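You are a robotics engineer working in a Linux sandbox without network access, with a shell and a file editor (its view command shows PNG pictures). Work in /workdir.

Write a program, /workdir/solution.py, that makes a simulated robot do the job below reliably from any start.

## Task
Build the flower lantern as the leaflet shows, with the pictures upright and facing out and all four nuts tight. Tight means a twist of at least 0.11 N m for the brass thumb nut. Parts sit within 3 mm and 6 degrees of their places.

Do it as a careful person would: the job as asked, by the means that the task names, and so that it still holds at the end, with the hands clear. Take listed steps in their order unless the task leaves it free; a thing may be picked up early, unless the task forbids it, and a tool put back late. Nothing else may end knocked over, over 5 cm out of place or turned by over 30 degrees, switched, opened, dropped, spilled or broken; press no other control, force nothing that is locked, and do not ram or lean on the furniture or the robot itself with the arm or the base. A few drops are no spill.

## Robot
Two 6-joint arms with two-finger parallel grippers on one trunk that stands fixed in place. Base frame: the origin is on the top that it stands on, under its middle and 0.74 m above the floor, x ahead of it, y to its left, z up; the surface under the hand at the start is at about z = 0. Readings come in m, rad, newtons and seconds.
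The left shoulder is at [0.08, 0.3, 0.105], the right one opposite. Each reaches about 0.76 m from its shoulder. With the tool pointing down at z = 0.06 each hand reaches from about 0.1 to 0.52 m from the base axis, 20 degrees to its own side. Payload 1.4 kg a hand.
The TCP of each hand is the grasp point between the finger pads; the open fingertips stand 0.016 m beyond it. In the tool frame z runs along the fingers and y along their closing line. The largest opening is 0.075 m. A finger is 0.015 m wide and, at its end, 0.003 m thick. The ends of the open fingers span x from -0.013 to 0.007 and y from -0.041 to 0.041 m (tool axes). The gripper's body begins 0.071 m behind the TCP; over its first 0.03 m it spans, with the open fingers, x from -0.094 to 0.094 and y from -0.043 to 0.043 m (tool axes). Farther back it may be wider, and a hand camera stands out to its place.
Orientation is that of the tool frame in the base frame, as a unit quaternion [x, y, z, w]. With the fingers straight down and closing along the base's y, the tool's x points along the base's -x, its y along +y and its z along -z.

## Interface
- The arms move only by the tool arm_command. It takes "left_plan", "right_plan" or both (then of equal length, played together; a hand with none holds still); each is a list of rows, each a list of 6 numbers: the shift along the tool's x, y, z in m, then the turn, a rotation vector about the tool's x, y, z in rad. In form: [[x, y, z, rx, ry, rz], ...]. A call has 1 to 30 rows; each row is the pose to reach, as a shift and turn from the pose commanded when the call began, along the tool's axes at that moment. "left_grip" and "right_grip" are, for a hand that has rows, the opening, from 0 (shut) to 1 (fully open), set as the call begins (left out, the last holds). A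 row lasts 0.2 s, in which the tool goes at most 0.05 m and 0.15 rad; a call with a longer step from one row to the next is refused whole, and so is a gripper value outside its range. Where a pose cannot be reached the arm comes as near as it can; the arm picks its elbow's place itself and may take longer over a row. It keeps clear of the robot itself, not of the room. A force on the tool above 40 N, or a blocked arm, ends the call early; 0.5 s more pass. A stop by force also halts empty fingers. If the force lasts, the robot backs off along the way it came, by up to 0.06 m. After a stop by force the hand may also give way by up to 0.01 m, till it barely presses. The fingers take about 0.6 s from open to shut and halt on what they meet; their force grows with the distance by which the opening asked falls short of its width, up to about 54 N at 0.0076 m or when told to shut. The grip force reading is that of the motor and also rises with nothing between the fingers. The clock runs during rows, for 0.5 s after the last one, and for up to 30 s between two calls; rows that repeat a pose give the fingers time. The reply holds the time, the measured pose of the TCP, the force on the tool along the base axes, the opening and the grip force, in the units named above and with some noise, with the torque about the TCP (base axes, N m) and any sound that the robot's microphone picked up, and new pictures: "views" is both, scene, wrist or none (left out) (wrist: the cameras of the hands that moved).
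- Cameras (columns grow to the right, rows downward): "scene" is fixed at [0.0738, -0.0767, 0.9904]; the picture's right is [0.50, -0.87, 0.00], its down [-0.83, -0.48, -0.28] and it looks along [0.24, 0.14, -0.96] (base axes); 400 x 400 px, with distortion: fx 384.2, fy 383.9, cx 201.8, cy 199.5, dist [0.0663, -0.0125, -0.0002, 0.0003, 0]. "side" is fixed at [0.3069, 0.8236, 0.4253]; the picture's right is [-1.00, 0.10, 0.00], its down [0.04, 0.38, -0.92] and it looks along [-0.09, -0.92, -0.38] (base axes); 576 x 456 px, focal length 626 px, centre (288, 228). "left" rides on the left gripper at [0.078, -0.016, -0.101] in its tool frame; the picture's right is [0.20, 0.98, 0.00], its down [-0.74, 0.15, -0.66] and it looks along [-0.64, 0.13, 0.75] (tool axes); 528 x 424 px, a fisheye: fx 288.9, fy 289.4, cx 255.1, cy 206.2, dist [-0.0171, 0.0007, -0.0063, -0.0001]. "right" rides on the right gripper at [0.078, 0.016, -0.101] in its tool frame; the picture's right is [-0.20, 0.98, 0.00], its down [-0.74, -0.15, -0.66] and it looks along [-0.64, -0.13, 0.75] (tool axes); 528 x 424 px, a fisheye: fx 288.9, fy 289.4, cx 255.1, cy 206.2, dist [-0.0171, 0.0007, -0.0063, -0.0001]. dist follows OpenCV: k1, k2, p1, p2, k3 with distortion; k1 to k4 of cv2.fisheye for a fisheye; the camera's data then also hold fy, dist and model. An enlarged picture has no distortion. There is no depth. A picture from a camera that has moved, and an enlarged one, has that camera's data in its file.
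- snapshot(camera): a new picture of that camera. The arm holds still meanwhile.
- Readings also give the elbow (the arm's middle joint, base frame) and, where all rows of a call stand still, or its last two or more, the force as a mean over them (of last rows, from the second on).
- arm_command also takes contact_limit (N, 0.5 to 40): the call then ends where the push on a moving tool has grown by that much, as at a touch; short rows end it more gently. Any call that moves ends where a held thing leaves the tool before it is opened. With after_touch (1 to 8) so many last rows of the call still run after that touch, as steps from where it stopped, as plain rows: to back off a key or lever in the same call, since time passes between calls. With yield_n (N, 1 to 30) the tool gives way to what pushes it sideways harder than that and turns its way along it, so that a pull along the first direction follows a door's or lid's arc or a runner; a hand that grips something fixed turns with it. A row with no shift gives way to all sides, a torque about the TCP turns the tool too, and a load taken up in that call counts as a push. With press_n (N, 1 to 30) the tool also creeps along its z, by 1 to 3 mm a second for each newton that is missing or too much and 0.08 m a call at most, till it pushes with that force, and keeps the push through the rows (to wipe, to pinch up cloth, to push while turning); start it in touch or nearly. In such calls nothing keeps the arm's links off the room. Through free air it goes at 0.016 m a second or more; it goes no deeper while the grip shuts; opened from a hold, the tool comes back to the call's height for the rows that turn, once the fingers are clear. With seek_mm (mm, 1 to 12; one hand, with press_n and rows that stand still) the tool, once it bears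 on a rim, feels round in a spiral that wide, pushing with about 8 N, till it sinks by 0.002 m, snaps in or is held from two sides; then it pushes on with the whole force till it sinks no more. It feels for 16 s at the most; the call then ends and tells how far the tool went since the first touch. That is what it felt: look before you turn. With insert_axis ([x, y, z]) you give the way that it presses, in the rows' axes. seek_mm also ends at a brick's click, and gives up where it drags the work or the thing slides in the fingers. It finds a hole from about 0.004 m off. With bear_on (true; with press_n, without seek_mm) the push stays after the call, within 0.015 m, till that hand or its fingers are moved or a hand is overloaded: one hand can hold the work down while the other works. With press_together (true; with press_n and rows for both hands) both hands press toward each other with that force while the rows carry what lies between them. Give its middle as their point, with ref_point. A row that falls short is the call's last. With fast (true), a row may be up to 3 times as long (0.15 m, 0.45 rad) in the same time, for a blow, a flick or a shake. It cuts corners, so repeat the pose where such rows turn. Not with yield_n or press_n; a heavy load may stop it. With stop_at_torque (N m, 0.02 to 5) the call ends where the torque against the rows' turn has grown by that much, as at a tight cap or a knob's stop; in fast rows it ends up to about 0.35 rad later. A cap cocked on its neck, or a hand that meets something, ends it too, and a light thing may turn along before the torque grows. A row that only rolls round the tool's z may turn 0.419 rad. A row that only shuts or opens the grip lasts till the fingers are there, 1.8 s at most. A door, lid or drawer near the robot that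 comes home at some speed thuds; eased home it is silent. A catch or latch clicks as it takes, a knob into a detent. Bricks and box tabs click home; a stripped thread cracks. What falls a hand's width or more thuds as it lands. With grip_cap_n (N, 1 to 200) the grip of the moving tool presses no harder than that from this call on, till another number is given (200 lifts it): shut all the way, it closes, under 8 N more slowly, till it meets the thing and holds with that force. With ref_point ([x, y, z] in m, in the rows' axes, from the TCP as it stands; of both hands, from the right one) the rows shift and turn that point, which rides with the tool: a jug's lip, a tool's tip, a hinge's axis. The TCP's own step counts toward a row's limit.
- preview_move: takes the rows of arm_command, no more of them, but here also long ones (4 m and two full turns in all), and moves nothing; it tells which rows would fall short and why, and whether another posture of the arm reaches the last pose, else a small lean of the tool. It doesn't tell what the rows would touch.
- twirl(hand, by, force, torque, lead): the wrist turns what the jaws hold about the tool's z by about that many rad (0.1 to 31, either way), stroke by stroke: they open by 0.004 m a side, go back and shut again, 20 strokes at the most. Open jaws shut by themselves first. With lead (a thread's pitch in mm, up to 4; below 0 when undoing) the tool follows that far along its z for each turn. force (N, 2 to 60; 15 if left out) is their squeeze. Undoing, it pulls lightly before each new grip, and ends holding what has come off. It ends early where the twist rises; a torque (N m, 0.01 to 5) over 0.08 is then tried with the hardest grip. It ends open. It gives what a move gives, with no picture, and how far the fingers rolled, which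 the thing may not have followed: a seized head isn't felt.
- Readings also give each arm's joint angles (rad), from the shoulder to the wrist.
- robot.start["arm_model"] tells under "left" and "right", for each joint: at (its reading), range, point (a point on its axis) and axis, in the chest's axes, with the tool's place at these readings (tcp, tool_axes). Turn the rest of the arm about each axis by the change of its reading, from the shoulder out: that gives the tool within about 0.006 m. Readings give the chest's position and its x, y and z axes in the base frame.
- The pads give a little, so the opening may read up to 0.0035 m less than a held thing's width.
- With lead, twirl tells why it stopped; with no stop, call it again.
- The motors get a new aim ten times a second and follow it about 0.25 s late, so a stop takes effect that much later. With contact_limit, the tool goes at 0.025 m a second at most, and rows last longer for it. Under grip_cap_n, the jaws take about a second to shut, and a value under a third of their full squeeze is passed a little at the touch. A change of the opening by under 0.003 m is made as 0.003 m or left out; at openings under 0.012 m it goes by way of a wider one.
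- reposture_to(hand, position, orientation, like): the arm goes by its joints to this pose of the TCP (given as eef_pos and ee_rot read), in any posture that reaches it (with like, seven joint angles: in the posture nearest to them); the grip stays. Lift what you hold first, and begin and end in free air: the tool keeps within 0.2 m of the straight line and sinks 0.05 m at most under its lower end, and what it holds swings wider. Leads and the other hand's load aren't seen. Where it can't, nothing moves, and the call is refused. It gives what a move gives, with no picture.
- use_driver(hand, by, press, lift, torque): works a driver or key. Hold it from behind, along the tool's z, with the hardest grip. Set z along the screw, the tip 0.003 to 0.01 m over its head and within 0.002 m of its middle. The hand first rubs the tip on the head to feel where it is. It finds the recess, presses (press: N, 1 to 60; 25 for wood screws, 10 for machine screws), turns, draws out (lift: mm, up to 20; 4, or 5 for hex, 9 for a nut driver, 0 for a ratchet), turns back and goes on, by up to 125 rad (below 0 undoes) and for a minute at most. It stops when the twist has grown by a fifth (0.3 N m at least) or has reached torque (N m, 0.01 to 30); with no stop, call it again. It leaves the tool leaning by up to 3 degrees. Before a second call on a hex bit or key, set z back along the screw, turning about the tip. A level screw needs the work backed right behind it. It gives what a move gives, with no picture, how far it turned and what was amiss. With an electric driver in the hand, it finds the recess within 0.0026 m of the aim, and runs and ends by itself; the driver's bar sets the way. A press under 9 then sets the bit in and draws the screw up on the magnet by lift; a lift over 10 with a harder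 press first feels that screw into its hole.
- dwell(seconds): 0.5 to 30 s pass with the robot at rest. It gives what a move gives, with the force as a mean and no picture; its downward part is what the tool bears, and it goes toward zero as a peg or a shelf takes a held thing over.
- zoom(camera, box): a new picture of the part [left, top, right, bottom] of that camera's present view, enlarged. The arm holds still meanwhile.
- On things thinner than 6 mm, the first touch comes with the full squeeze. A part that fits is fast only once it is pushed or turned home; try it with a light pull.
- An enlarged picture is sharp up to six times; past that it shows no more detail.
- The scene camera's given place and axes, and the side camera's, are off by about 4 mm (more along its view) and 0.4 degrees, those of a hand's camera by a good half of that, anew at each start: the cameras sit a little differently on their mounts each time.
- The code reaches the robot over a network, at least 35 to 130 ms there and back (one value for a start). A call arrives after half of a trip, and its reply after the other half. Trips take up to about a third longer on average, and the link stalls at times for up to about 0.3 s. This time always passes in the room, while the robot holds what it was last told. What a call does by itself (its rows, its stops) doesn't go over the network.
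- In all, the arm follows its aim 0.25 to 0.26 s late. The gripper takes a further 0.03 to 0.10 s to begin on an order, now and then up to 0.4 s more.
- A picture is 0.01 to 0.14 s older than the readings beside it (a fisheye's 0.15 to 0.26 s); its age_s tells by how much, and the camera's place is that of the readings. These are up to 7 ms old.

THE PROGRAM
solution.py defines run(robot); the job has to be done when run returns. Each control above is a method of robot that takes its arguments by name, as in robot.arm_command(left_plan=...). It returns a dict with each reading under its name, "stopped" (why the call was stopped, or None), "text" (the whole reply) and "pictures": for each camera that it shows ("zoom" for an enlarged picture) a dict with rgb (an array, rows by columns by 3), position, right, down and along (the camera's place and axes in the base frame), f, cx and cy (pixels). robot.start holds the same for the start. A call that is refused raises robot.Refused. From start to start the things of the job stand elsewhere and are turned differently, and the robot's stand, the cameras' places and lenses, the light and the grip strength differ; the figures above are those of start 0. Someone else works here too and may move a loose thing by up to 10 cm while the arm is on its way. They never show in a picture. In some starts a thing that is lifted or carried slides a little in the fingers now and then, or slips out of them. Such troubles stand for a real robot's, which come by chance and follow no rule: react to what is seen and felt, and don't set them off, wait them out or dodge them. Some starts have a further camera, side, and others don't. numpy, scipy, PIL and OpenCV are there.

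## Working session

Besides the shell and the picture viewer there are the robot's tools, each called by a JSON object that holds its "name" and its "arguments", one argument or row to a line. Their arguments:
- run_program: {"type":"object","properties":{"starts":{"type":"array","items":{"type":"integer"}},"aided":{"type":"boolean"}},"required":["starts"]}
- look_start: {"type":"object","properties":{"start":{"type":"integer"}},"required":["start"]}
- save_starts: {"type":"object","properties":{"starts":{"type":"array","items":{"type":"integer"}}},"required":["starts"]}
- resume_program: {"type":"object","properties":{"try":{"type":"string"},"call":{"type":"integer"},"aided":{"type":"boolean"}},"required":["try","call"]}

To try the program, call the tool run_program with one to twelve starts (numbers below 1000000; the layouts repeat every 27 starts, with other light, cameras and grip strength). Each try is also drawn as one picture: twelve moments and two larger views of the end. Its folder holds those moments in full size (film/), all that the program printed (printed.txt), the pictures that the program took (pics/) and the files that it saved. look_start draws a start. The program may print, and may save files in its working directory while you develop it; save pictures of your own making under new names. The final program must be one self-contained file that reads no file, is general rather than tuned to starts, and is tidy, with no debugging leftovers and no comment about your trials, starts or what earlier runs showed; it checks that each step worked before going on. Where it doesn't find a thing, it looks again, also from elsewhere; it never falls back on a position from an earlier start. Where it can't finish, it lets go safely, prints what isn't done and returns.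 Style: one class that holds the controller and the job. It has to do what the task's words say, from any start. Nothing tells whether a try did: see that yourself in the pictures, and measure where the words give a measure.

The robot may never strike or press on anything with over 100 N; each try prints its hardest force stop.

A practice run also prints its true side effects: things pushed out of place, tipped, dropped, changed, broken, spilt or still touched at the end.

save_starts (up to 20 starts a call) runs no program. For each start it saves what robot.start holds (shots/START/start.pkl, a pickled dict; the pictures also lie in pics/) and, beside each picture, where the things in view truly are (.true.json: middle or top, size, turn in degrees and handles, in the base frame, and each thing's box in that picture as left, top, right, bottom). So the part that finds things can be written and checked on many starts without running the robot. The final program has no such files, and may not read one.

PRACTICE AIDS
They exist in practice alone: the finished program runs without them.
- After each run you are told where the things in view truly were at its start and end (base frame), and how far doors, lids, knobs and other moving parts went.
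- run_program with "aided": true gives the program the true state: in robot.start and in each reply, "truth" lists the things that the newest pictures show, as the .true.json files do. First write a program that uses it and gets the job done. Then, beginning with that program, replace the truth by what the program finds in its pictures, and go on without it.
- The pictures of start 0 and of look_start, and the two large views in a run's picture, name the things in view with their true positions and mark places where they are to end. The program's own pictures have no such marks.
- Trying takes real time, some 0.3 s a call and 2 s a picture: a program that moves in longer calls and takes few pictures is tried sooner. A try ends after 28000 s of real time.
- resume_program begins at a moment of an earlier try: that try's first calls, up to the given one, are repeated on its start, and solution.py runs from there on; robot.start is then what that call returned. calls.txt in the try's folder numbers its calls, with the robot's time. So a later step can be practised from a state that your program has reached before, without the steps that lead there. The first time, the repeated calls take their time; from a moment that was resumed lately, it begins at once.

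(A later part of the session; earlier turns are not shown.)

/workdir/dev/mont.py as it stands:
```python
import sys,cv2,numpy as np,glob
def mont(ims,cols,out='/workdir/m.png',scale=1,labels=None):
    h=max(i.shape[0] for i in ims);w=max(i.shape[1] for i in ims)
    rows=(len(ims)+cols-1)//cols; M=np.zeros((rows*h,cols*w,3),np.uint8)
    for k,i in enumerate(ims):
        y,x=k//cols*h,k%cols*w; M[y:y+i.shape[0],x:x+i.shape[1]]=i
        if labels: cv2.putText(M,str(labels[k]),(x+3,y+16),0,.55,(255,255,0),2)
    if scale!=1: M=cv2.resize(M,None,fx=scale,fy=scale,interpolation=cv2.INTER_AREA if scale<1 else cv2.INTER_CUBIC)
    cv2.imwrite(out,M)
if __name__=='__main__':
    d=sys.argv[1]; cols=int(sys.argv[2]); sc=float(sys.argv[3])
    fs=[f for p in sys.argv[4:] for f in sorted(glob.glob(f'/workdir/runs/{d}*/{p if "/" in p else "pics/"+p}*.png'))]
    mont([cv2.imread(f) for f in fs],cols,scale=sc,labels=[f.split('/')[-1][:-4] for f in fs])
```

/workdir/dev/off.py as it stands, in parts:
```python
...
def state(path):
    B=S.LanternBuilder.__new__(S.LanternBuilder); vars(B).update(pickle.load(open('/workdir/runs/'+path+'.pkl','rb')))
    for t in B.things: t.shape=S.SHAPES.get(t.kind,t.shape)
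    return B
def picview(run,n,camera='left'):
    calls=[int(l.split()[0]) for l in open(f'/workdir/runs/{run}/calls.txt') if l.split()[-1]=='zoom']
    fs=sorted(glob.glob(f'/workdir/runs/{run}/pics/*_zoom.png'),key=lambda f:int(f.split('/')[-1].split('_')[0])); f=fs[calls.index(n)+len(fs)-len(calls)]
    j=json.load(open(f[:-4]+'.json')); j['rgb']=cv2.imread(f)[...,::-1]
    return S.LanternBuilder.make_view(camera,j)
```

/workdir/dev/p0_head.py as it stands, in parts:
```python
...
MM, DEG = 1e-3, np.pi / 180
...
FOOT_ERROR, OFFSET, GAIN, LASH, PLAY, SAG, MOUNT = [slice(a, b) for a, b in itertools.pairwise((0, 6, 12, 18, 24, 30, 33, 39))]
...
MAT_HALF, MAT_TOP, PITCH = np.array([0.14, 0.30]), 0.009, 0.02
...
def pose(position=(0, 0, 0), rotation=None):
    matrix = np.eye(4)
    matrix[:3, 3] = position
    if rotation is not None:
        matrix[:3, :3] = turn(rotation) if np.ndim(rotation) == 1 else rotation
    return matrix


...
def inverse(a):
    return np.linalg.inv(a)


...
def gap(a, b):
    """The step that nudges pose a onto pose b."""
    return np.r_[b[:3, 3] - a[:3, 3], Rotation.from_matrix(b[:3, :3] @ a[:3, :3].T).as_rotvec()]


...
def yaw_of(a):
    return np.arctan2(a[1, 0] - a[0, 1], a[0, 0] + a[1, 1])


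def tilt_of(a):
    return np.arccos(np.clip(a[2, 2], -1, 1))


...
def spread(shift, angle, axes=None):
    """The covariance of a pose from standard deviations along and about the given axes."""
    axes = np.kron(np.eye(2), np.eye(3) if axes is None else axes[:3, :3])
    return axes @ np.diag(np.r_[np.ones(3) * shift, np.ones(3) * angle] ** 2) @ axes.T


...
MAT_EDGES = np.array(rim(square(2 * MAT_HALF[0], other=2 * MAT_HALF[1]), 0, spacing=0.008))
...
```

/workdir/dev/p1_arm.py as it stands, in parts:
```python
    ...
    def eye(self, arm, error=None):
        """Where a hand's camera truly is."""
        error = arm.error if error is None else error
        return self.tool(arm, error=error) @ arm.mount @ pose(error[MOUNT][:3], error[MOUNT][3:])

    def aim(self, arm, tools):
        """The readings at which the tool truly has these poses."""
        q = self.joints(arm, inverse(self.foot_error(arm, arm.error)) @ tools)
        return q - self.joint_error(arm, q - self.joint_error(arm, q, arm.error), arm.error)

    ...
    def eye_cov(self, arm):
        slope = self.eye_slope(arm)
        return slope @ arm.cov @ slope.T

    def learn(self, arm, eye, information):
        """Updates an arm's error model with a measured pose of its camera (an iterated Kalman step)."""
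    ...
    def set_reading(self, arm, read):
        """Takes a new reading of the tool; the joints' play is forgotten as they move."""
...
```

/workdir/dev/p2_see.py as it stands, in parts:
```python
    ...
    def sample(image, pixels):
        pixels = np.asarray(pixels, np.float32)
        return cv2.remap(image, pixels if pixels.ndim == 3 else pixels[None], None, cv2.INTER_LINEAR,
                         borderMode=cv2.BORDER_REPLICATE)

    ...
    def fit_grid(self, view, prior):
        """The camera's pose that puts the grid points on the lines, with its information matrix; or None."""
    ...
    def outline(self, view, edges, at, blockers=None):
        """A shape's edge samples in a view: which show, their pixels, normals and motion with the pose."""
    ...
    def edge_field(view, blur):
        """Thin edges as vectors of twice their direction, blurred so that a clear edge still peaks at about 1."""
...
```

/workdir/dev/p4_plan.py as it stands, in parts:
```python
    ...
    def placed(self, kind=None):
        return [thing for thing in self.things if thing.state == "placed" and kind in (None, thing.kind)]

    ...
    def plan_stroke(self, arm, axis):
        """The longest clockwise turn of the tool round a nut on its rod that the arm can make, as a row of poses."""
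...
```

{"name": "run_program", "arguments": {
  "starts": [2,8,10,18,20,22],
  "aided": true
}}

```text
start 2: the program ran to its end; ended at 890 s after 656 calls; force stops 0; side effects: none; picture: runs/024_start2/film.png
truly, at the start (base frame, m): lantern base middle [0.365, 0.065, 0.077], turned -111.0 degrees; battery candle middle [0.393, -0.214, 0.04], turned -180.0 degrees; grooved corner post middle [0.269, 0.175, 0.06], turned -90.0 degrees; grooved corner post middle [0.333, 0.175, 0.06], turned -90.0 degrees; grooved corner post middle [0.397, 0.175, 0.06], turned -90.0 degrees; grooved corner post middle [0.461, 0.175, 0.06], turned -90.0 degrees; flower panel middle [0.272, 0.275, 0.056], turned -90.0 degrees; flower panel middle [0.336, 0.275, 0.056], turned -90.0 degrees; flower panel middle [0.4, 0.275, 0.056], turned -90.0 degrees; flower panel middle [0.464, 0.275, 0.056], turned -90.0 degrees; lantern top frame middle [0.425, -0.11, 0.022], turned -90.0 degrees; lantern roof middle [0.257, -0.167, 0.03], turned 145.0 degrees; brass thumb nut middle [0.313, -0.06, 0.016], turned 90.0 degrees; brass thumb nut middle [0.5, 0.012, 0.016], turned -56.0 degrees; brass thumb nut middle [0.261, -0.06, 0.016], turned 90.0 degrees; brass thumb nut middle [0.308, -0.289, 0.007], turned 154.0 degrees
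truly, at the end (base frame, m): lantern base middle [0.389, 0.084, 0.077], turned 165.0 degrees; battery candle middle [0.389, 0.083, 0.056], turned 119.0 degrees; grooved corner post middle [0.357, 0.14, 0.076], turned 165.0 degrees; grooved corner post middle [0.444, 0.117, 0.076], turned 164.0 degrees; grooved corner post middle [0.421, 0.029, 0.076], turned 167.0 degrees; grooved corner post middle [0.334, 0.052, 0.076], turned 164.0 degrees; flower panel middle [0.346, 0.096, 0.079], turned -105.0 degrees; flower panel middle [0.433, 0.073, 0.079], turned 75.0 degrees; flower panel middle [0.4, 0.128, 0.079], turned 165.0 degrees; flower panel middle [0.377, 0.04, 0.079], turned -15.0 degrees; lantern top frame middle [0.388, 0.084, 0.131], turned -105.0 degrees; lantern roof middle [0.257, -0.167, 0.03], turned 145.0 degrees; brass thumb nut middle [0.334, 0.052, 0.142], turned 100.0 degrees; brass thumb nut middle [0.5, 0.012, 0.016], turned -56.0 degrees; brass thumb nut middle [0.357, 0.139, 0.142], turned 109.0 degrees; brass thumb nut middle [0.421, 0.029, 0.145], turned 9.0 degrees
FAILED Trouble('the lantern is not where it was') 888.6

start 8: the program ran to its end; ended at 966 s after 707 calls; force stops 0; side effects: none; picture: runs/024_start8/film.png
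truly, at the start (base frame, m): lantern base middle [0.367, -0.249, 0.077], turned -93.0 degrees; battery candle middle [0.36, -0.505, 0.04], turned 123.0 degrees; grooved corner post middle [0.271, -0.12, 0.06], turned -91.0 degrees; grooved corner post middle [0.335, -0.121, 0.06], turned -91.0 degrees; grooved corner post middle [0.399, -0.122, 0.06], turned -91.0 degrees; grooved corner post middle [0.463, -0.123, 0.06], turned -91.0 degrees; flower panel middle [0.275, -0.02, 0.056], turned -91.0 degrees; flower panel middle [0.339, -0.021, 0.056], turned -91.0 degrees; flower panel middle [0.403, -0.022, 0.056], turned -91.0 degrees; flower panel middle [0.467, -0.023, 0.056], turned -91.0 degrees; lantern top frame middle [0.453, -0.398, 0.022], turned -95.0 degrees; lantern roof middle [0.257, -0.57, 0.027], turned 24.0 degrees; brass thumb nut middle [0.477, -0.299, 0.016], turned -75.0 degrees; brass thumb nut middle [0.328, -0.435, 0.016], turned -109.0 degrees; brass thumb nut middle [0.285, -0.352, 0.016], turned 59.0 degrees; brass thumb nut middle [0.227, -0.447, 0.016], turned -155.0 degrees
truly, at the end (base frame, m): lantern base middle [0.348, -0.22, 0.077], turned 36.0 degrees; battery candle middle [0.347, -0.22, 0.056], turned -52.0 degrees; grooved corner post middle [0.41, -0.231, 0.076], turned 35.0 degrees; grooved corner post middle [0.358, -0.157, 0.076], turned 36.0 degrees; grooved corner post middle [0.285, -0.21, 0.076], turned 36.0 degrees; grooved corner post middle [0.338, -0.284, 0.076], turned 36.0 degrees; flower panel middle [0.311, -0.247, 0.079], turned -55.0 degrees; flower panel middle [0.374, -0.258, 0.079], turned 37.0 degrees; flower panel middle [0.384, -0.193, 0.079], turned 126.0 degrees; flower panel middle [0.321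, -0.184, 0.079], turned -144.0 degrees; lantern top frame middle [0.348, -0.22, 0.131], turned -54.0 degrees; lantern roof middle [0.347, -0.22, 0.148], turned 126.0 degrees; brass thumb nut middle [0.41, -0.23, 0.142], turned -126.0 degrees; brass thumb nut middle [0.338, -0.283, 0.142], turned -99.0 degrees; brass thumb nut middle [0.357, -0.157, 0.142], turned 32.0 degrees; brass thumb nut middle [0.285, -0.21, 0.142], turned -118.0 degrees
ALL DONE 965.5

start 10: the program ran to its end; ended at 40 s after 25 calls; force stops 0; side effects: none; picture: runs/024_start10/film.png
truly, at the start (base frame, m): lantern base middle [0.365, -0.25, 0.077], turned -90.0 degrees; battery candle middle [0.379, -0.523, 0.04], turned 61.0 degrees; grooved corner post middle [0.269, -0.125, 0.06], turned -90.0 degrees; grooved corner post middle [0.333, -0.125, 0.06], turned -90.0 degrees; grooved corner post middle [0.397, -0.125, 0.06], turned -90.0 degrees; grooved corner post middle [0.461, -0.125, 0.06], turned -90.0 degrees; flower panel middle [0.272, -0.025, 0.056], turned -90.0 degrees; flower panel middle [0.336, -0.025, 0.056], turned -90.0 degrees; flower panel middle [0.4, -0.025, 0.056], turned -90.0 degrees; flower panel middle [0.464, -0.025, 0.056], turned -90.0 degrees; lantern top frame middle [0.46, -0.406, 0.022], turned 79.0 degrees; lantern roof middle [0.284, -0.474, 0.03], turned -177.0 degrees; brass thumb nut middle [0.472, -0.276, 0.016], turned 97.0 degrees; brass thumb nut middle [0.33, -0.398, 0.016], turned -172.0 degrees; brass thumb nut middle [0.274, -0.362, 0.016], turned 144.0 degrees; brass thumb nut middle [0.193, -0.534, 0.007], turned 62.0 degrees
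truly, at the end (base frame, m): lantern base middle [0.365, -0.25, 0.077], turned -90.0 degrees; battery candle middle [0.438, -0.522, 0.04], turned 56.0 degrees; grooved corner post middle [0.269, -0.125, 0.06], turned -90.0 degrees; grooved corner post middle [0.333, -0.125, 0.06], turned -90.0 degrees; grooved corner post middle [0.397, -0.125, 0.06], turned -90.0 degrees; grooved corner post middle [0.461, -0.125, 0.06], turned -90.0 degrees; flower panel middle [0.272, -0.025, 0.056], turned -90.0 degrees; flower panel middle [0.336, -0.025, 0.056], turned -90.0 degrees; flower panel middle [0.4, -0.025, 0.056], turned -90.0 degrees; flower panel middle [0.464, -0.025, 0.056], turned -90.0 degrees; lantern top frame middle [0.46, -0.406, 0.022], turned 79.0 degrees; lantern roof middle [0.284, -0.474, 0.03], turned -177.0 degrees; brass thumb nut middle [0.472, -0.276, 0.016], turned 97.0 degrees; brass thumb nut middle [0.33, -0.398, 0.016], turned -172.0 degrees; brass thumb nut middle [0.274, -0.362, 0.016], turned 144.0 degrees; brass thumb nut middle [0.193, -0.534, 0.007], turned 62.0 degrees
FAILED Trouble('the candle is not where it was') 38.7

start 18: the program ran to its end; ended at 1107 s after 760 calls; force stops 0; side effects: none; picture: runs/024_start18/film.png
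truly, at the start (base frame, m): lantern base middle [0.322, 0.109, 0.077], turned -23.0 degrees; battery candle middle [0.464, -0.177, 0.04], turned -52.0 degrees; grooved corner post middle [0.269, 0.225, 0.06], turned -90.0 degrees; grooved corner post middle [0.333, 0.225, 0.06], turned -90.0 degrees; grooved corner post middle [0.397, 0.225, 0.06], turned -90.0 degrees; grooved corner post middle [0.461, 0.225, 0.06], turned -90.0 degrees; flower panel middle [0.272, 0.325, 0.056], turned -90.0 degrees; flower panel middle [0.336, 0.325, 0.056], turned -90.0 degrees; flower panel middle [0.4, 0.325, 0.056], turned -90.0 degrees; flower panel middle [0.464, 0.325, 0.056], turned -90.0 degrees; lantern top frame middle [0.425, -0.06, 0.022], turned -90.0 degrees; lantern roof middle [0.156, -0.102, 0.021], turned -47.0 degrees; brass thumb nut middle [0.487, 0.075, 0.016], turned 34.0 degrees; brass thumb nut middle [0.325, -0.131, 0.016], turned 39.0 degrees; brass thumb nut middle [0.261, -0.01, 0.016], turned 90.0 degrees; brass thumb nut middle [0.281, -0.242, 0.007], turned 99.0 degrees
truly, at the end (base frame, m): lantern base middle [0.333, 0.123, 0.077], turned 43.0 degrees; battery candle middle [0.333, 0.124, 0.056], turned 29.0 degrees; grooved corner post middle [0.269, 0.125, 0.076], turned -47.0 degrees; grooved corner post middle [0.335, 0.188, 0.076], turned -47.0 degrees; grooved corner post middle [0.331, 0.06, 0.076], turned -47.0 degrees; grooved corner post middle [0.397, 0.122, 0.076], turned -48.0 degrees; flower panel middle [0.302, 0.156, 0.079], turned -136.0 degrees; flower panel middle [0.364, 0.091, 0.079], turned 43.0 degrees; flower panel middle [0.366, 0.155, 0.079], turned 133.0 degrees; flower panel middle [0.301, 0.092, 0.079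], turned -46.0 degrees; lantern top frame middle [0.333, 0.124, 0.131], turned -136.0 degrees; lantern roof middle [0.333, 0.124, 0.148], turned -47.0 degrees; brass thumb nut middle [0.397, 0.122, 0.142], turned 39.0 degrees; brass thumb nut middle [0.335, 0.187, 0.142], turned 39.0 degrees; brass thumb nut middle [0.27, 0.125, 0.142], turned 80.0 degrees; brass thumb nut middle [0.332, 0.06, 0.142], turned -39.0 degrees
ALL DONE 1106.7

start 20: the program ran to its end; ended at 295 s after 269 calls; force stops 0; side effects: lantern panel2 is still touched; picture: runs/024_start20/film.png
truly, at the start (base frame, m): lantern base middle [0.365, 0.1, 0.077], turned -90.0 degrees; battery candle middle [0.475, 0.042, 0.04], turned -15.0 degrees; grooved corner post middle [0.269, 0.225, 0.06], turned -90.0 degrees; grooved corner post middle [0.333, 0.225, 0.06], turned -90.0 degrees; grooved corner post middle [0.397, 0.225, 0.06], turned -90.0 degrees; grooved corner post middle [0.461, 0.225, 0.06], turned -90.0 degrees; flower panel middle [0.272, 0.325, 0.056], turned -90.0 degrees; flower panel middle [0.336, 0.325, 0.056], turned -90.0 degrees; flower panel middle [0.4, 0.325, 0.056], turned -90.0 degrees; flower panel middle [0.464, 0.325, 0.056], turned -90.0 degrees; lantern top frame middle [0.449, -0.163, 0.017], turned 88.0 degrees; lantern roof middle [0.207, -0.082, 0.026], turned -11.0 degrees; brass thumb nut middle [0.442, -0.064, 0.016], turned 135.0 degrees; brass thumb nut middle [0.299, -0.146, 0.016], turned 7.0 degrees; brass thumb nut middle [0.258, 0.018, 0.016], turned -114.0 degrees; brass thumb nut middle [0.287, -0.247, 0.007], turned -3.0 degrees
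truly, at the end (base frame, m): lantern base middle [0.365, 0.1, 0.077], turned -90.0 degrees; battery candle middle [0.365, 0.1, 0.056], turned -15.0 degrees; grooved corner post middle [0.41, 0.144, 0.076], turned -89.0 degrees; grooved corner post middle [0.32, 0.145, 0.076], turned -90.0 degrees; grooved corner post middle [0.41, 0.055, 0.076], turned -88.0 degrees; grooved corner post middle [0.32, 0.054, 0.076], turned -90.0 degrees; flower panel middle [0.364, 0.144, 0.079], turned 180.0 degrees; flower panel middle [0.364, 0.054, 0.079], turned 0.0 degrees; flower panel middle [0.401, 0.325, 0.056], turned -90.0 degrees; flower panel middle [0.465, 0.325, 0.056], turned -90.0 degrees; lantern top frame middle [0.449, -0.163, 0.017], turned 88.0 degrees; lantern roof middle [0.206, -0.082, 0.026], turned -11.0 degrees; brass thumb nut middle [0.442, -0.064, 0.016], turned 135.0 degrees; brass thumb nut middle [0.299, -0.146, 0.016], turned 7.0 degrees; brass thumb nut middle [0.258, 0.018, 0.016], turned -114.0 degrees; brass thumb nut middle [0.287, -0.247, 0.007], turned -3.0 degrees
FAILED Trouble('the panel is not seen in the fingers') 293.3

start 22: the program ran to its end; ended at 49 s after 37 calls; force stops 0; side effects: lantern candle is still touched; picture: runs/024_start22/film.png
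truly, at the start (base frame, m): lantern base middle [0.393, -0.142, 0.077], turned 24.0 degrees; battery candle middle [0.483, -0.414, 0.04], turned 131.0 degrees; grooved corner post middle [0.269, -0.025, 0.06], turned -90.0 degrees; grooved corner post middle [0.333, -0.025, 0.06], turned -90.0 degrees; grooved corner post middle [0.397, -0.025, 0.06], turned -90.0 degrees; grooved corner post middle [0.461, -0.025, 0.06], turned -90.0 degrees; flower panel middle [0.272, 0.075, 0.056], turned -90.0 degrees; flower panel middle [0.336, 0.075, 0.056], turned -90.0 degrees; flower panel middle [0.4, 0.075, 0.056], turned -90.0 degrees; flower panel middle [0.464, 0.075, 0.056], turned -90.0 degrees; lantern top frame middle [0.425, -0.31, 0.022], turned -90.0 degrees; lantern roof middle [0.239, -0.387, 0.03], turned 57.0 degrees; brass thumb nut middle [0.362, -0.41, 0.016], turned 132.0 degrees; brass thumb nut middle [0.328, -0.299, 0.016], turned 151.0 degrees; brass thumb nut middle [0.267, -0.216, 0.016], turned 169.0 degrees; brass thumb nut middle [0.296, -0.478, 0.008], turned 172.0 degrees
truly, at the end (base frame, m): lantern base middle [0.393, -0.142, 0.077], turned 24.0 degrees; battery candle middle [0.403, -0.155, 0.072], turned 128.0 degrees; grooved corner post middle [0.269, -0.025, 0.06], turned -90.0 degrees; grooved corner post middle [0.333, -0.025, 0.06], turned -90.0 degrees; grooved corner post middle [0.397, -0.025, 0.06], turned -90.0 degrees; grooved corner post middle [0.461, -0.025, 0.06], turned -90.0 degrees; flower panel middle [0.272, 0.075, 0.056], turned -90.0 degrees; flower panel middle [0.336, 0.075, 0.056], turned -90.0 degrees; flower panel middle [0.4, 0.075, 0.056], turned -90.0 degrees; flower panel middle [0.464, 0.075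, 0.056], turned -90.0 degrees; lantern top frame middle [0.425, -0.31, 0.022], turned -90.0 degrees; lantern roof middle [0.239, -0.387, 0.03], turned 57.0 degrees; brass thumb nut middle [0.362, -0.41, 0.016], turned 131.0 degrees; brass thumb nut middle [0.328, -0.299, 0.016], turned 151.0 degrees; brass thumb nut middle [0.267, -0.216, 0.016], turned 169.0 degrees; brass thumb nut middle [0.296, -0.478, 0.008], turned 172.0 degrees
FAILED Trouble('the lantern is not where it was') 47.8
```

```bash
cd /workdir/runs; tail -22 024_start22/log.txt | cut -c1-220; echo; tail -32 024_start20/log.txt | grep -v TRUE | cut -c1-220; echo; grep -v "TRUE\|grid" 024_start2/log.txt | tail -12| cut -c1-220; grep -h TWIST 024_start*/log.txt
```

```text
[31 42s 44r]    GRIPPED T[-0.1  0.4  0.2] tilt 0.8/1
[35 48s 54r]    grid right [-8.64  7.26  5.29]mm [-0.04  0.59 -0.23]deg 0.93 sd [ 0.27  0.3   0.18]
[35 48s 54r]    fit base loose [ 0.04 -1.23  0.03]mm [-0.   -0.01 -0.89]deg share 0.15 210 sd [ 0.23  0.2   0.16]
[35 48s 54r]    fit base loose [ 1.28 -3.59 -0.01]mm [ 0.02 -0.02 -0.63]deg share 0.16 172 sd [ 0.18  0.21  0.16]
[35 48s 54r] FAILED Trouble('the lantern is not where it was') advance:1498 install:1396 insert:1372 sight:1312 view_lantern:1180
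[35 48s 54r] STATE saved {'snapshot': 1, 'arm_command': 34, 'zoom': 11} cpu 6
[37 48s 56r]       TRUE lantern base [0.393, -0.142, 0.077] 24.0 0
[37 48s 56r]       TRUE battery candle [0.403, -0.155, 0.072] 128.0 0
[37 48s 56r]       TRUE grooved corner post [0.269, -0.025, 0.06] -90.0 0
[37 48s 56r]       TRUE grooved corner post [0.333, -0.025, 0.06] -90.0 0
[37 48s 56r]       TRUE grooved corner post [0.397, -0.025, 0.06] -90.0 0
[37 48s 56r]       TRUE grooved corner post [0.461, -0.025, 0.06] -90.0 0
[37 48s 56r]       TRUE flower panel [0.272, 0.075, 0.056] -90.0 3
[37 48s 56r]       TRUE flower panel [0.336, 0.075, 0.056] -90.0 3
[37 48s 56r]       TRUE flower panel [0.4, 0.075, 0.056] -90.0 3
[37 48s 56r]       TRUE flower panel [0.464, 0.075, 0.056] -90.0 3
[37 48s 56r]       TRUE lantern top frame [0.425, -0.31, 0.022] -90.0 0
[37 48s 56r]       TRUE lantern roof [0.239, -0.387, 0.03] 57.0 0
[37 48s 56r]       TRUE brass thumb nut [0.362, -0.41, 0.016] 131.0 0
[37 48s 56r]       TRUE brass thumb nut [0.328, -0.299, 0.016] 151.0 0
[37 48s 56r]       TRUE brass thumb nut [0.267, -0.216, 0.016] 169.0 0
[37 48s 56r]       TRUE brass thumb nut [0.296, -0.478, 0.008] 172.0 90

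[251 276s 497r]    grid left [ 0.31 -0.12 -0.43]mm [ 0.17 -0.13  0.23]deg 1.0 sd [ 0.66  0.66  0.62]
[251 276s 497r]    fit base loose [-0.08 -0.07  0.04]mm [ 0.02  0.04 -0.11]deg share 0.72 236 sd [ 0.14  0.09  0.15]
[251 276s 497r]    fit panel held [-0.41  0.08 -0.08]mm [ 0.03  0.21 -0.01]deg share 0.81 144 sd [ 0.38  0.08  0.18]
[251 276s 497r]    fit panel held [-1.19  0.01 -0.51]mm [-0.    0.78  0.  ]deg share 0.81 142 sd [ 0.65  0.1   0.38]
[251 276s 497r]    HELD [ 0.41  0.09 -0.17]mm [-0.02  0.22  0.02]deg T[ 0.   0.1  0.2] tilt 0.4/0
[251 276s 497r]    fit post placed [-0.15 -0.04 -0.03]mm [ 0.   -0.01 -0.23]deg share 0.65 146 sd [ 0.28  0.12  0.19]
[251 276s 497r]    fit post placed [ 0.03 -0.26  0.06]mm [ 0.02 -0.    0.12]deg share 0.93 151 sd [ 0.17  0.12  0.2 ]
[251 276s 497r]    REL panel [ -1.28   2.04 103.8 ]mm [ 0.33  0.21  0.11]deg F [ 0.9  0.9 -0.6]
[262 287s 508r]    lag 0.3 F [-0.5 -0.3  0. ]
[263 289s 512r]    lag 0.5 F [-0.8  2.  -0.5]
[267 293s 526r]    grid left [-0.28 -0.01  0.11]mm [ 0.07 -0.03 -0.07]deg 1.0 sd [ 0.28  0.33  0.28]
[267 293s 527r]    fit base loose [-0.01  0.07  0.02]mm [-0.01 -0.02 -0.06]deg share 0.72 180 sd [ 0.07  0.07  0.11]
[267 293s 527r]    fit panel held [ 0.01 -0.   -0.02]mm [ 0.   -0.01  0.  ]deg share 0.25 4 sd [ 0.48  0.1   0.25]
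[267 293s 527r]    fit panel held [ 0.05  0.   -0.09]mm [ 0.   -0.03 -0.  ]deg share 0.25 4 sd [ 7.75  0.11  2.19]
[267 293s 527r] FAILED Trouble('the panel is not seen in the fingers') advance:1498 install:1396 insert:1372 sight:1313 refit_held:1203
[267 293s 527r] STATE saved {'snapshot': 1, 'arm_command': 395, 'zoom': 94} cpu 26

[626 824s 1441r]    fit nut placed [-0.07 -0.13 -0.24]mm [ 0.02 -0.03  0.  ]deg share 0.81 176 sd [ 0.17  0.09  0.14]
[626 824s 1441r]    nut True [-0.    0.15  4.74]mm 
[641 860s 1505r]    fit frame placed [-0.61 -1.77 -0.04]mm [-0.01 -0.01 -1.1 ]deg share 0.68 176 sd [ 0.13  0.23  0.13]
[641 860s 1505r]    fit base loose [ 0.32  0.02  0.01]mm [ 0.    0.    0.01]deg share 0.58 120 sd [ 0.12  0.15  0.16]
[641 860s 1505r]    fit nut placed [ 0.24  0.02  0.08]mm [ 0.02  0.02  0.  ]deg share 0.51 176 sd [ 0.09  0.22  0.11]
[641 860s 1505r]    nut True [-0.2  -0.13  2.95]mm 
[654 889s 1554r]    fit frame placed [ 0.54 -1.31 -0.03]mm [ 0.01  0.01 -0.67]deg share 0.07 169 sd [ 0.42  0.4   0.18]
[654 889s 1555r]    fit frame placed [-3.49 14.76  0.05]mm [ 0.   -0.01 12.5 ]deg share 0.21 124 sd [ 0.47  0.46  0.18]
[654 889s 1555r]    fit base loose [ 0.62 -0.12 -0.01]mm [-0.    0.   -0.08]deg share 0.04 118 sd [ 0.42  0.43  0.18]
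[654 889s 1555r]    fit base loose [-0.71 13.54 -0.01]mm [  0.01   0.    12.04]deg share 0.17 100 sd [ 0.29  0.36  0.16]
[654 889s 1555r] FAILED Trouble('the lantern is not where it was') advance:1483 fasten:1477 screw:1435 view_lantern:1180
[654 889s 1555r] STATE saved {'snapshot': 1, 'arm_command': 1290, 'zoom': 177} cpu 62
[425 553s 1063r]    TWIST 0.241 [  0.     0.64  16.6   18.1   21.62  24.06]
[538 747s 1376r]    TWIST 0.236 [  0.     4.87  10.26  15.2   15.23  16.49  20.06  23.61]
[627 901s 1663r]    TWIST 0.229 [  0.     2.11  11.05  12.27  14.2   16.82  20.75  20.03  22.88  20.24]
[725 1064s 1955r]    TWIST 0.165 [  0.     3.25  12.71  16.52  15.03]
[737 1078s 1988r]    TWIST 0.207 [  0.     0.22  14.86  20.59  20.65  17.64]
[469 579s 1055r]    TWIST 0.192 [  0.     2.63   9.56  12.64   8.08   3.14   3.47   8.43  13.54  16.28  19.2 ]
[571 754s 1351r]    TWIST 0.25 [  0.     1.55   2.05   9.92  11.91  14.75  19.52  21.06  20.75  25.02]
[436 534s 1024r]    TWIST 0.211 [  0.     6.47   5.6    8.93  11.25  12.25  15.19  16.28  17.59  19.31  21.08]
[521 671s 1274r]    TWIST 0.253 [  0.     1.43  13.16  15.12  14.28  17.49  20.17  21.83  21.48  23.36  25.26]
[589 793s 1500r]    TWIST 0.213 [  0.     2.11   5.65   3.29   4.21   7.21  13.48  15.37  18.43  19.03  21.34]
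[680 933s 1756r]    TWIST 0.231 [  0.     4.12   4.69   2.53  10.92  14.4   15.53  16.19  19.63  21.51  23.08]
```

```bash
cd /workdir/runs; grep -v "TRUE" 024_start22/log.txt | head -40 | cut -c1-250; cd ../dev; cat dm.py; ls ../runs/024_start22/dbg | paste -sd' '; python3 dm.py 024_start22 3 0.8 30-35 && echo ok
```

```text
[1 0s 1r] 25 things
[6 10s 7r] 25 things
[6 10s 7r] {'candle': 1, 'post': 4, 'panel': 4, 'frame': 1, 'nut': 4, 'roof': 1}
[6 10s 7r] STATE saved {'snapshot': 1, 'arm_command': 6} cpu 1
[6 10s 8r] == INSTALL candle right at [ 483. -414.    9.] lean 20 cost 1.5
[8 13s 12r]    grid right [ 4.83 -4.52 -2.24]mm [-1.36  3.73  1.3 ]deg 1.0 sd [ 0.52  0.28  0.26]
[8 13s 12r] anchor right True
[10 17s 16r]    grid right [ 3.64 -7.45  0.14]mm [ 0.32  0.15  0.11]deg 1.0 sd [ 0.3   0.3   0.32]
[12 20s 19r]    grid right [-9.04  7.91 -0.34]mm [-0.36  0.11 -0.12]deg 0.95 sd [ 0.37  0.32  0.29]
[14 23s 22r]    grid right [ 6.25 -6.75  0.35]mm [-0.02 -0.54  0.05]deg 1.0 sd [ 0.24  0.21  0.21]
[16 26s 25r]    grid right [-2.08  7.92  2.92]mm [ 0.08  0.32  0.14]deg 1.0 sd [ 0.3   0.19  0.19]
[18 29s 27r]    grid right [ 2.96  9.13 -5.56]mm [-0.36 -0.92 -0.69]deg 1.0 sd [ 0.46  0.3   0.38]
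[20 31s 30r]    grid right [ 5.47 -8.18  0.63]mm [ 0.47  0.5   0.28]deg 1.0 sd [ 0.48  0.27  0.23]
[20 31s 30r] calibrated right foot [-2.52 -3.9   1.84]mm [-0.   -0.02  0.14]deg off [ 1.76  3.32  1.75 -1.61  1.17  0.27] mount [-3.25  8.45 -8.64]mm [-0.08 -0.23 -0.01]deg sd [ 0.88  1.42  1.3 ] lash [-0.11 -0.04  0.13  0.06  0.01 -0.06]
[23 34s 33r]    grid right [ 7.99 -3.08  9.07]mm [ 0.    1.18  0.1 ]deg 0.99 sd [ 0.63  0.95  0.56]
[23 34s 34r]    fit candle loose [ 0.25 -0.28 -0.06]mm [ 0.   -0.09  0.02]deg share 0.66 209 sd [ 0.09  0.07  0.13]
[31 42s 44r]    grid right [ 4.82 -1.32  5.5 ]mm [ 0.44  1.04 -0.13]deg 1.0 sd [ 0.39  0.4   0.3 ]
[31 42s 44r]    fit candle loose [ 0.16 -0.22  0.75]mm [ 0.59 -0.32 -0.01]deg share 0.66 157 sd [ 0.12  0.09  0.12]
[31 42s 44r] TOOK candle opening 0.0366 [ 3.13 -0.15  1.26]mm [-0.62 -0.38  0.24]deg
[31 42s 44r]    GRIPPED T[-0.1  0.4  0.2] tilt 0.8/1
[35 48s 54r]    grid right [-8.64  7.26  5.29]mm [-0.04  0.59 -0.23]deg 0.93 sd [ 0.27  0.3   0.18]
[35 48s 54r]    fit base loose [ 0.04 -1.23  0.03]mm [-0.   -0.01 -0.89]deg share 0.15 210 sd [ 0.23  0.2   0.16]
[35 48s 54r]    fit base loose [ 1.28 -3.59 -0.01]mm [ 0.02 -0.02 -0.63]deg share 0.16 172 sd [ 0.18  0.21  0.16]
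[35 48s 54r] FAILED Trouble('the lantern is not where it was') advance:1498 install:1396 insert:1372 sight:1312 view_lantern:1180
[35 48s 54r] STATE saved {'snapshot': 1, 'arm_command': 34, 'zoom': 11} cpu 6
import sys,glob,cv2
from mont import mont
d=glob.glob(f'/workdir/runs/{sys.argv[1]}')[0]; cols=int(sys.argv[2]); sc=float(sys.argv[3]); fs=[]
for a in sys.argv[4:]:
    lo,hi=(a.split('-')+[a])[:2]
    for n in range(int(lo),int(hi)+1): fs+=(glob.glob(f'{d}/dbg/{n:04d}.jpg') or sorted(glob.glob(f'{d}/pics/{n:03d}_*.png')))[:1]
mont([cv2.imread(f) for f in fs],cols,scale=sc,labels=[f.split('/')[-1][:-4] for f in fs]); print(len(fs))
0022.jpg 0023.jpg 0030.jpg 0031.jpg 0034.jpg 0035.jpg
4
ok
```

```bash
cd /workdir/dev; cat > t16.py <<'EOF'
from off import *
run,name=sys.argv[1],sys.argv[2]; B=state(run+'/'+sys.argv[3]); arm=B.arms[name]; calls=[int(a) for a in sys.argv[4:]]
for n in calls:
    v=picview(run,n,name); B.set_reading(arm,v.read@inverse(arm.mount)); v.pose=B.eye(arm); prior=B.eye_cov(arm)+spread(.1*MM,.03*DEG)
    fit=B.fit_grid(v,prior); guess=v.pose; S_=inverse(prior+inverse(fit.information+np.eye(6))); out=[]
    shapes=[(MAT_EDGES,B.mat)]+[(t.shape.edges,t.pose) for t in B.things]
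    for cells in itertools.product(range(-2,3),repeat=2):
        v.pose=pose(B.mat[:3,:2]@cells*PITCH)@fit.pose; met=0
        for edges,at in shapes:
            tr=B.outline(v,edges,at)
            if tr.shows.any():
                nx,ny=tr.normals[tr.shows].T; f=B.sample(B.edge_field(v,2.),tr.pixels[tr.shows])[0]
                met+=np.sum(np.maximum((f*np.c_[nx*nx-ny*ny,2*nx*ny]).sum(1),0)-.1)
        g=gap(guess,v.pose); out.append((round(met),round(g@S_@g),cells,v.pose))
    out.sort(key=lambda o:-o[0]); print(n,'edges',[o[:3] for o in out[:3]],'chi',[o[:3] for o in sorted(out,key=lambda o:o[1])[:3]], gap(guess,out[0][3])[:3]*1e3)
    B.learn(arm,out[0][3],fit.information)
print(arm.error[:6]*1e3,arm.error[OFFSET]/DEG,arm.error[MOUNT]*1e3)
EOF
python3 t16.py 024_start22 right state6 8 10 12 14 16 18 20 22 30 34;  python3 t16.py 024_start8 right state6 8 10 12 14 16 18 20 22
```

```text
8 edges [(561, 3, (0, 0)), (80, 5, (0, 1)), (62, 9, (0, -1))] chi [(561, 3, (0, 0)), (-4, 4, (-1, 0)), (80, 5, (0, 1))] [ 4.93 -4.52 -2.2 ]
10 edges [(1064, 7, (0, 1)), (544, 4, (0, 0)), (397, 49, (0, 2))] chi [(544, 4, (0, 0)), (1064, 7, (0, 1)), (143, 28, (-1, 0))] [ 3.55 12.62  0.18]
12 edges [(955, 4, (0, 0)), (288, 291, (-1, 0)), (246, 287, (0, -1))] chi [(955, 4, (0, 0)), (98, 170, (-1, 1)), (127, 204, (1, -1))] [ 1.87 -1.54 -0.76]
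14 edges [(879, 5, (0, 0)), (413, 712, (0, -1)), (355, 701, (0, 1))] chi [(879, 5, (0, 0)), (171, 231, (-1, 0)), (152, 296, (1, 0))] [1.63 0.3  1.22]
16 edges [(939, 1, (0, 0)), (337, 1781, (0, 1)), (295, 7030, (0, 2))] chi [(939, 1, (0, 0)), (119, 1114, (1, 0)), (178, 1117, (-1, 0))] [ 0.02  0.3  -0.  ]
18 edges [(518, 2, (0, 0)), (80, 1340, (0, -1)), (80, 1421, (0, 1))] chi [(518, 2, (0, 0)), (6, 782, (-1, 0)), (14, 849, (1, 0))] [ 0.11  0.34 -0.47]
20 edges [(887, 2, (0, 0)), (178, 1935, (0, -1)), (172, 1251, (-1, 0))] chi [(887, 2, (0, 0)), (172, 1251, (-1, 0)), (117, 1332, (1, 0))] [0.04 0.38 0.02]
22 edges [(91, 2, (0, 0)), (6, 2296, (0, -2)), (1, 4088, (-2, -2))] chi [(91, 2, (0, 0)), (0, 223, (-1, 0)), (-3, 285, (1, 0))] [ 0.95  0.05 -0.35]
30 edges [(82, 1, (0, 0)), (23, 2755, (0, 1)), (6, 11177, (0, 2))] chi [(82, 1, (0, 0)), (3, 1268, (-1, 0)), (-1, 1290, (1, 0))] [ 0.43 -0.21 -0.05]
34 edges [(267, 10, (0, 0)), (51, 1416, (0, -1)), (36, 7058, (-2, 0))] chi [(267, 10, (0, 0)), (51, 1416, (0, -1)), (25, 1693, (0, 1))] [ 0.32  0.78 -0.67]
[17.58  3.26 -6.21  1.01 -3.99 -0.62] [ 0.07 -0.14  0.4   4.03  0.95 -1.49] [-1.05  2.28  2.15 -0.54  0.74  0.66]
8 edges [(1044, 5, (0, 0)), (236, 11, (-1, 0)), (221, 12, (0, 1))] chi [(1044, 5, (0, 0)), (179, 6, (1, 0)), (217, 7, (0, -1))] [-0.79  6.26  1.12]
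10 edges [(1115, 5, (0, 0)), (363, 29, (0, -1)), (362, 8, (0, 1))] chi [(1115, 5, (0, 0)), (362, 8, (0, 1)), (363, 29, (0, -1))] [ 5.78 -7.57  0.23]
12 edges [(802, 3, (0, 0)), (420, 53, (0, -1)), (327, 200, (0, -2))] chi [(802, 3, (0, 0)), (113, 27, (1, 0)), (123, 41, (-1, 0))] [-3.64 -0.27 -0.03]
14 edges [(950, 15, (0, 0)), (467, 820, (0, -1)), (355, 1019, (0, 1))] chi [(950, 15, (0, 0)), (327, 627, (-1, 0)), (467, 820, (0, -1))] [-0.31 -0.16  0.59]
16 edges [(460, 4, (0, 0)), (36, 843, (0, 1)), (34, 956, (0, -1))] chi [(460, 4, (0, 0)), (21, 589, (1, 0)), (19, 653, (-1, 0))] [-0.47 -0.47 -0.69]
18 edges [(960, 5, (0, 0)), (263, 8019, (0, 2)), (246, 1930, (0, -1))] chi [(960, 5, (0, 0)), (193, 1272, (-1, 0)), (199, 1573, (1, 0))] [ 1.04  0.29 -0.1 ]
20 edges [(896, 3, (0, 0)), (408, 1746, (0, -1)), (318, 7034, (0, -2))] chi [(896, 3, (0, 0)), (408, 1746, (0, -1)), (274, 1802, (0, 1))] [-0.59 -0.05 -0.14]
22 edges [(187, 3, (0, 0)), (34, 606, (1, 0)), (29, 523, (-1, 0))] chi [(187, 3, (0, 0)), (29, 523, (-1, 0)), (34, 606, (1, 0))] [-0.05  0.71 -0.73]
[ -5.03  -5.17  -2.02  -2.1  -13.91   0.38] [ 0.11  0.63 -0.5  -0.8  -0.45  5.07] [-1.28 -0.07 -0.17 -0.39 -2.05  2.75]
```

```bash
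cd /workdir/runs; grep -v "TRUE\|grid" 024_start2/log.txt | grep -A400 "INSTALL nut" | grep "INSTALL\|fit frame\|nut True\|TWIST\|TOOK\|REL\|STEER\|lag\|settled\|SET_" | cut -c1-150 | tail -52; cd ../dev;  python3 dm.py 024_start2 3 0.7 625-626 640-641 653-654
```

```text
[410 464s 749r]    REL nut [ 0.98 -4.11 25.48]mm [-0.69 -0.63 -0.2 ]deg F [-0.4  0.4  0.7]
[416 471s 758r]    lag 1.3 F [ 0.8 -0.7  0.3]
[418 471s 763r]    fit frame placed [-0.22 -0.18 -0.02]mm [ 0.01 -0.   -0.01]deg share 0.93 151 sd [ 0.09  0.07  0.1 ]
[418 471s 763r]    REL nut [ 0.16 -0.03  4.83]mm [-0.21 -0.19 -0.11]deg F [ 0.8 -0.7  0.3]
[421 473s 770r]    fit frame placed [-0.05 -0.15  0.03]mm [ 0.01 -0.   -0.13]deg share 0.9 158 sd [ 0.09  0.05  0.09]
[421 473s 770r]    nut True [ 0.04 -0.09  5.14]mm 
[423 473s 772r]    fit frame placed [-0.13 -0.08  0.  ]mm [ 0.01 -0.   -0.15]deg share 0.9 156 sd [ 0.09  0.05  0.09]
[423 473s 772r]    nut True [ 0.08 -0.05  5.08]mm 
[432 504s 848r]    fit frame placed [-0.72  0.92 -0.18]mm [ 0.    0.    0.21]deg share 0.81 64 sd [ 0.07  0.11  0.16]
[432 504s 848r]    nut True [-0.35  0.08  3.29]mm 
[441 529s 922r]    fit frame placed [-0.01  0.04  0.11]mm [-0.02 -0.    0.07]deg share 0.76 72 sd [ 0.07  0.08  0.11]
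[441 529s 922r]    nut True [-0.26  0.05  1.7 ]mm 
[450 554s 997r]    fit frame placed [-0.5   0.55 -0.12]mm [ 0.   -0.    0.27]deg share 0.83 59 sd [ 0.07  0.11  0.16]
[450 554s 997r]    nut True [-0.24  0.04  0.09]mm 
[469 579s 1055r]    TWIST 0.192 [  0.     2.63   9.56  12.64   8.08   3.14   3.47   8.43  13.54  16.28  19.2 ]
[470 580s 1057r] == SET_ASIDE nut right at [ 308. -289.   14.] lean -133 cost 1.5
[483 596s 1070r] TOOK nut opening 0.0158 [ 1.78  0.08 -0.7 ]mm [ 0.24  0.21 -0.24]deg
[491 608s 1086r] == INSTALL nut left at [313. -60.   9.] lean 10 cost 2.4
[504 627s 1102r] TOOK nut opening 0.0163 [-0.6  -0.01  0.6 ]mm [-0.06 -0.1   0.01]deg
[508 632s 1110r]    fit frame placed [-0.23  0.01  0.05]mm [ 0.   -0.01  0.15]deg share 0.87 134 sd [ 0.11  0.07  0.12]
[508 632s 1110r]    REL nut [  3.39   0.24  21.11]mm [-0.25  0.02 -0.  ]deg F [ 3.1 -2.4  1.6]
[518 642s 1123r]    lag 0.9 F [-1.   0.8  1.7]
[520 642s 1126r]    fit frame placed [-0.38 -0.21  0.03]mm [-0.    0.    0.41]deg share 0.91 117 sd [ 0.11  0.09  0.12]
[520 642s 1127r]    REL nut [ 0.12 -0.09  5.08]mm [-0.24 -0.15 -0.37]deg F [-1.   0.8  1.7]
[523 644s 1132r]    fit frame placed [-0.3  -0.11  0.06]mm [ 0.02 -0.    0.04]deg share 0.88 121 sd [ 0.12  0.08  0.13]
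[523 644s 1132r]    nut True [ 0.04  0.19  5.27]mm 
[525 644s 1134r]    fit frame placed [-0.25 -0.09  0.05]mm [ 0.01 -0.    0.06]deg share 0.9 121 sd [ 0.12  0.07  0.12]
[525 644s 1134r]    nut True [ 0.05  0.04  5.2 ]mm 
[536 679s 1191r]    fit frame placed [-0.36 -0.33 -0.08]mm [-0.01  0.02 -0.05]deg share 0.9 111 sd [ 0.09  0.08  0.11]
[536 679s 1191r]    nut True [ 0.02  0.14  3.23]mm 
[545 706s 1240r]    fit frame placed [-0.93 -0.21 -0.1 ]mm [-0.01  0.   -0.32]deg share 0.87 147 sd [ 0.06  0.06  0.08]
[545 706s 1240r]    nut True [-0.04  0.19  1.41]mm 
[554 731s 1293r]    fit frame placed [-0.48 -0.03 -0.15]mm [-0.01  0.01 -0.28]deg share 0.89 149 sd [ 0.06  0.06  0.08]
[554 731s 1293r]    nut True [-0.09  0.11  0.06]mm 
[571 754s 1351r]    TWIST 0.25 [  0.     1.55   2.05   9.92  11.91  14.75  19.52  21.06  20.75  25.02]
[572 755s 1353r] == SET_ASIDE nut left at [ 340.92 -227.3    18.1 ] lean -43 cost 1.3
[582 767s 1368r] TOOK nut opening 0.0158 [ 1.94 -0.41  0.28]mm [ 0.03  0.17 -0.  ]deg
[589 780s 1386r] == INSTALL nut right at [ 254.15  119.86    9.  ] lean 20 cost 2.6
[604 805s 1407r] TOOK nut opening 0.0168 [-0.63  0.06  0.66]mm [ 0.12 -0.02 -0.05]deg
[608 810s 1414r]    fit frame placed [-0.23  0.06 -0.08]mm [-0.01  0.01 -0.21]deg share 0.9 174 sd [ 0.06  0.07  0.08]
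[608 810s 1415r]    REL nut [-2.69  1.7  22.2 ]mm [ 0.94 -0.82  0.71]deg F [-0.8  0.1  0.7]
[619 821s 1431r]    lag 0.8 F [ 1.5  1.1  1. ]
[621 821s 1434r]    fit frame placed [-0.45 -0.14 -0.16]mm [-0.02  0.01 -0.06]deg share 0.85 142 sd [ 0.09  0.08  0.09]
[621 821s 1434r]    REL nut [ 0.56  0.35  4.32]mm [ 0.16 -0.34 -0.03]deg F [ 1.5  1.1  1. ]
[624 824s 1439r]    fit frame placed [-0.42  0.01 -0.15]mm [-0.03  0.01 -0.05]deg share 0.89 136 sd [ 0.08  0.07  0.08]
[624 824s 1439r]    nut True [ 0.17  0.23  4.99]mm 
[626 824s 1441r]    fit frame placed [-0.28 -0.04 -0.11]mm [-0.02  0.01 -0.14]deg share 0.88 136 sd [ 0.08  0.07  0.08]
[626 824s 1441r]    nut True [-0.    0.15  4.74]mm 
[641 860s 1505r]    fit frame placed [-0.61 -1.77 -0.04]mm [-0.01 -0.01 -1.1 ]deg share 0.68 176 sd [ 0.13  0.23  0.13]
[641 860s 1505r]    nut True [-0.2  -0.13  2.95]mm 
[654 889s 1554r]    fit frame placed [ 0.54 -1.31 -0.03]mm [ 0.01  0.01 -0.67]deg share 0.07 169 sd [ 0.42  0.4   0.18]
[654 889s 1555r]    fit frame placed [-3.49 14.76  0.05]mm [ 0.   -0.01 12.5 ]deg share 0.21 124 sd [ 0.47  0.46  0.18]
6
```

View /workdir/m.png

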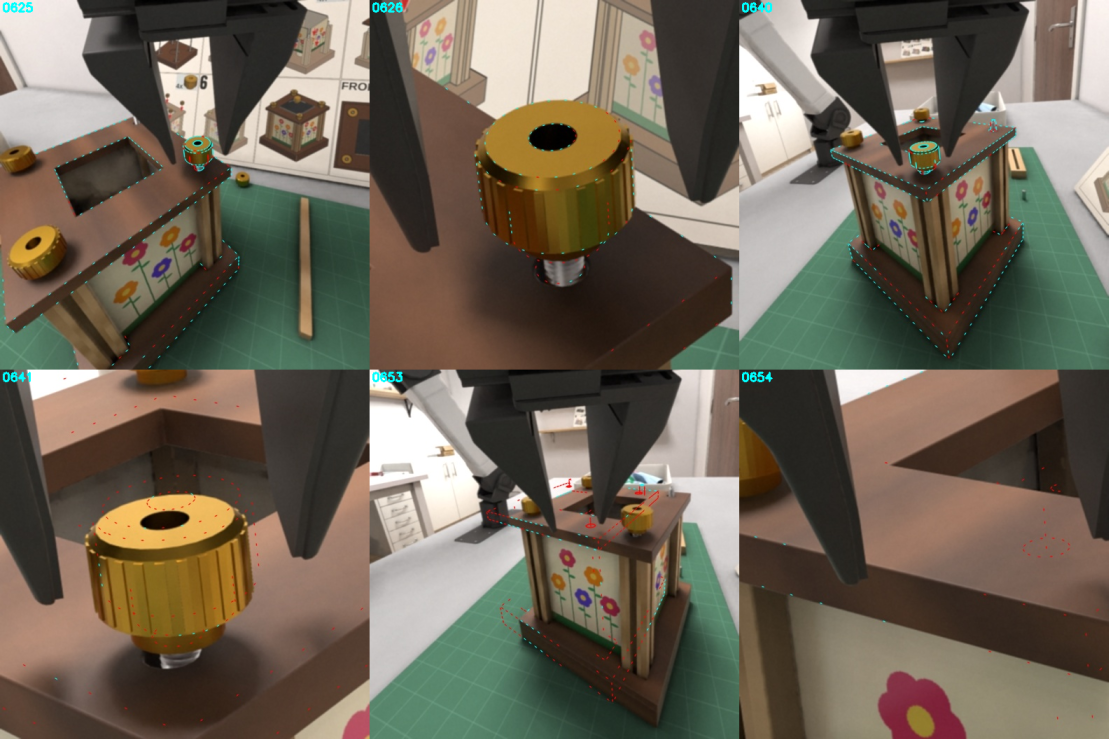

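```bash
cd /workdir/runs; sed -n 625,655p 024_start2/calls.txt | cut -c1-120 | paste -sd';'; grep -v "TRUE" 024_start2/log.txt | tail -14 | head -8 | cut -c1-200; cd ../dev; python3 - <<'EOF'
from off import *
B=state('024_start2/state654'); arm=B.arms['right']
print(B.base.pose[:3,3],yaw_of(B.base.pose)/DEG)
nut=B.placed('nut')[-1]
for n in B.placed('nut'): print(n.pose[:3,3],n.twist)
nut=[n for n in B.placed('nut') if n.twist==0][0]
T=B.plan_stroke(arm,nut.pose[:3,3]); print(len(T), tilt_of(T[0])/DEG); print(B.aim(arm,T[::4]))
print(arm.bias*1e3, arm.q)
EOF
```

```text
625 824.9 s zoom;626 825.1 s zoom;627 830.1 s arm_command;628 832.6 s arm_command;629 835.1 s arm_command;630 837.6 s arm_command;631 840.0 s arm_command;632 842.4 s arm_command;633 845.0 s arm_command;634 847.4 s arm_command;635 849.8 s arm_command;636 852.2 s arm_command;637 854.9 s arm_command;638 857.3 s arm_command;639 859.7 s arm_command;640 860.1 s zoom;641 860.3 s zoom;642 861.8 s arm_command;643 864.5 s arm_command;644 867.1 s arm_command;645 870.0 s arm_command;646 872.6 s arm_command;647 875.2 s arm_command;648 877.9 s arm_command;649 880.5 s arm_command;650 883.3 s arm_command;651 885.9 s arm_command;652 888.6 s arm_command;653 888.9 s zoom;654 889.1 s zoom;655 889.9 s snapshot
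[626 824s 1441r]    fit nut placed [-0.07 -0.13 -0.24]mm [ 0.02 -0.03  0.  ]deg share 0.81 176 sd [ 0.17  0.09  0.14]
[626 824s 1441r]    nut True [-0.    0.15  4.74]mm 
[641 860s 1505r]    grid right [-1.13  0.09 -2.58]mm [ 0.01  0.39  0.16]deg 1.0 sd [ 0.24  0.18  0.2 ]
[641 860s 1505r]    fit frame placed [-0.61 -1.77 -0.04]mm [-0.01 -0.01 -1.1 ]deg share 0.68 176 sd [ 0.13  0.23  0.13]
[641 860s 1505r]    fit base loose [ 0.32  0.02  0.01]mm [ 0.    0.    0.01]deg share 0.58 120 sd [ 0.12  0.15  0.16]
[641 860s 1505r]    fit nut placed [ 0.24  0.02  0.08]mm [ 0.02  0.02  0.  ]deg share 0.51 176 sd [ 0.09  0.22  0.11]
[641 860s 1505r]    nut True [-0.2  -0.13  2.95]mm 
[654 889s 1554r]    grid right [ 0.12  1.14 -0.77]mm [ 0.39 -0.25  0.11]deg 1.0 sd [ 0.19  0.17  0.18]
[0.36 0.08 0.01] 151.78808053655933
[0.3  0.06 0.13] 0.25017811272055657
[0.34 0.14 0.13] 0.1919533200151774
[0.38 0.02 0.14] 0.0
30 147.0
[[ 0.68  0.66  0.8   1.49  1.02 -1.38]
 [ 0.7   0.46  1.13  1.15  1.1  -0.96]
 [ 0.73  0.34  1.32  0.93  1.25 -0.58]
 [ 0.78  0.27  1.41  0.81  1.46 -0.22]
 [ 0.84  0.27  1.42  0.79  1.68  0.12]
 [ 0.89  0.31  1.35  0.88  1.89  0.47]
 [ 0.93  0.42  1.19  1.08  2.06  0.85]
 [ 0.95  0.59  0.92  1.38  2.16  1.25]]
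[-2.38 -1.56 -4.03  3.33  0.54 -1.2 ] [ 0.68  0.64  0.85  1.43  1.02 -1.38]
```

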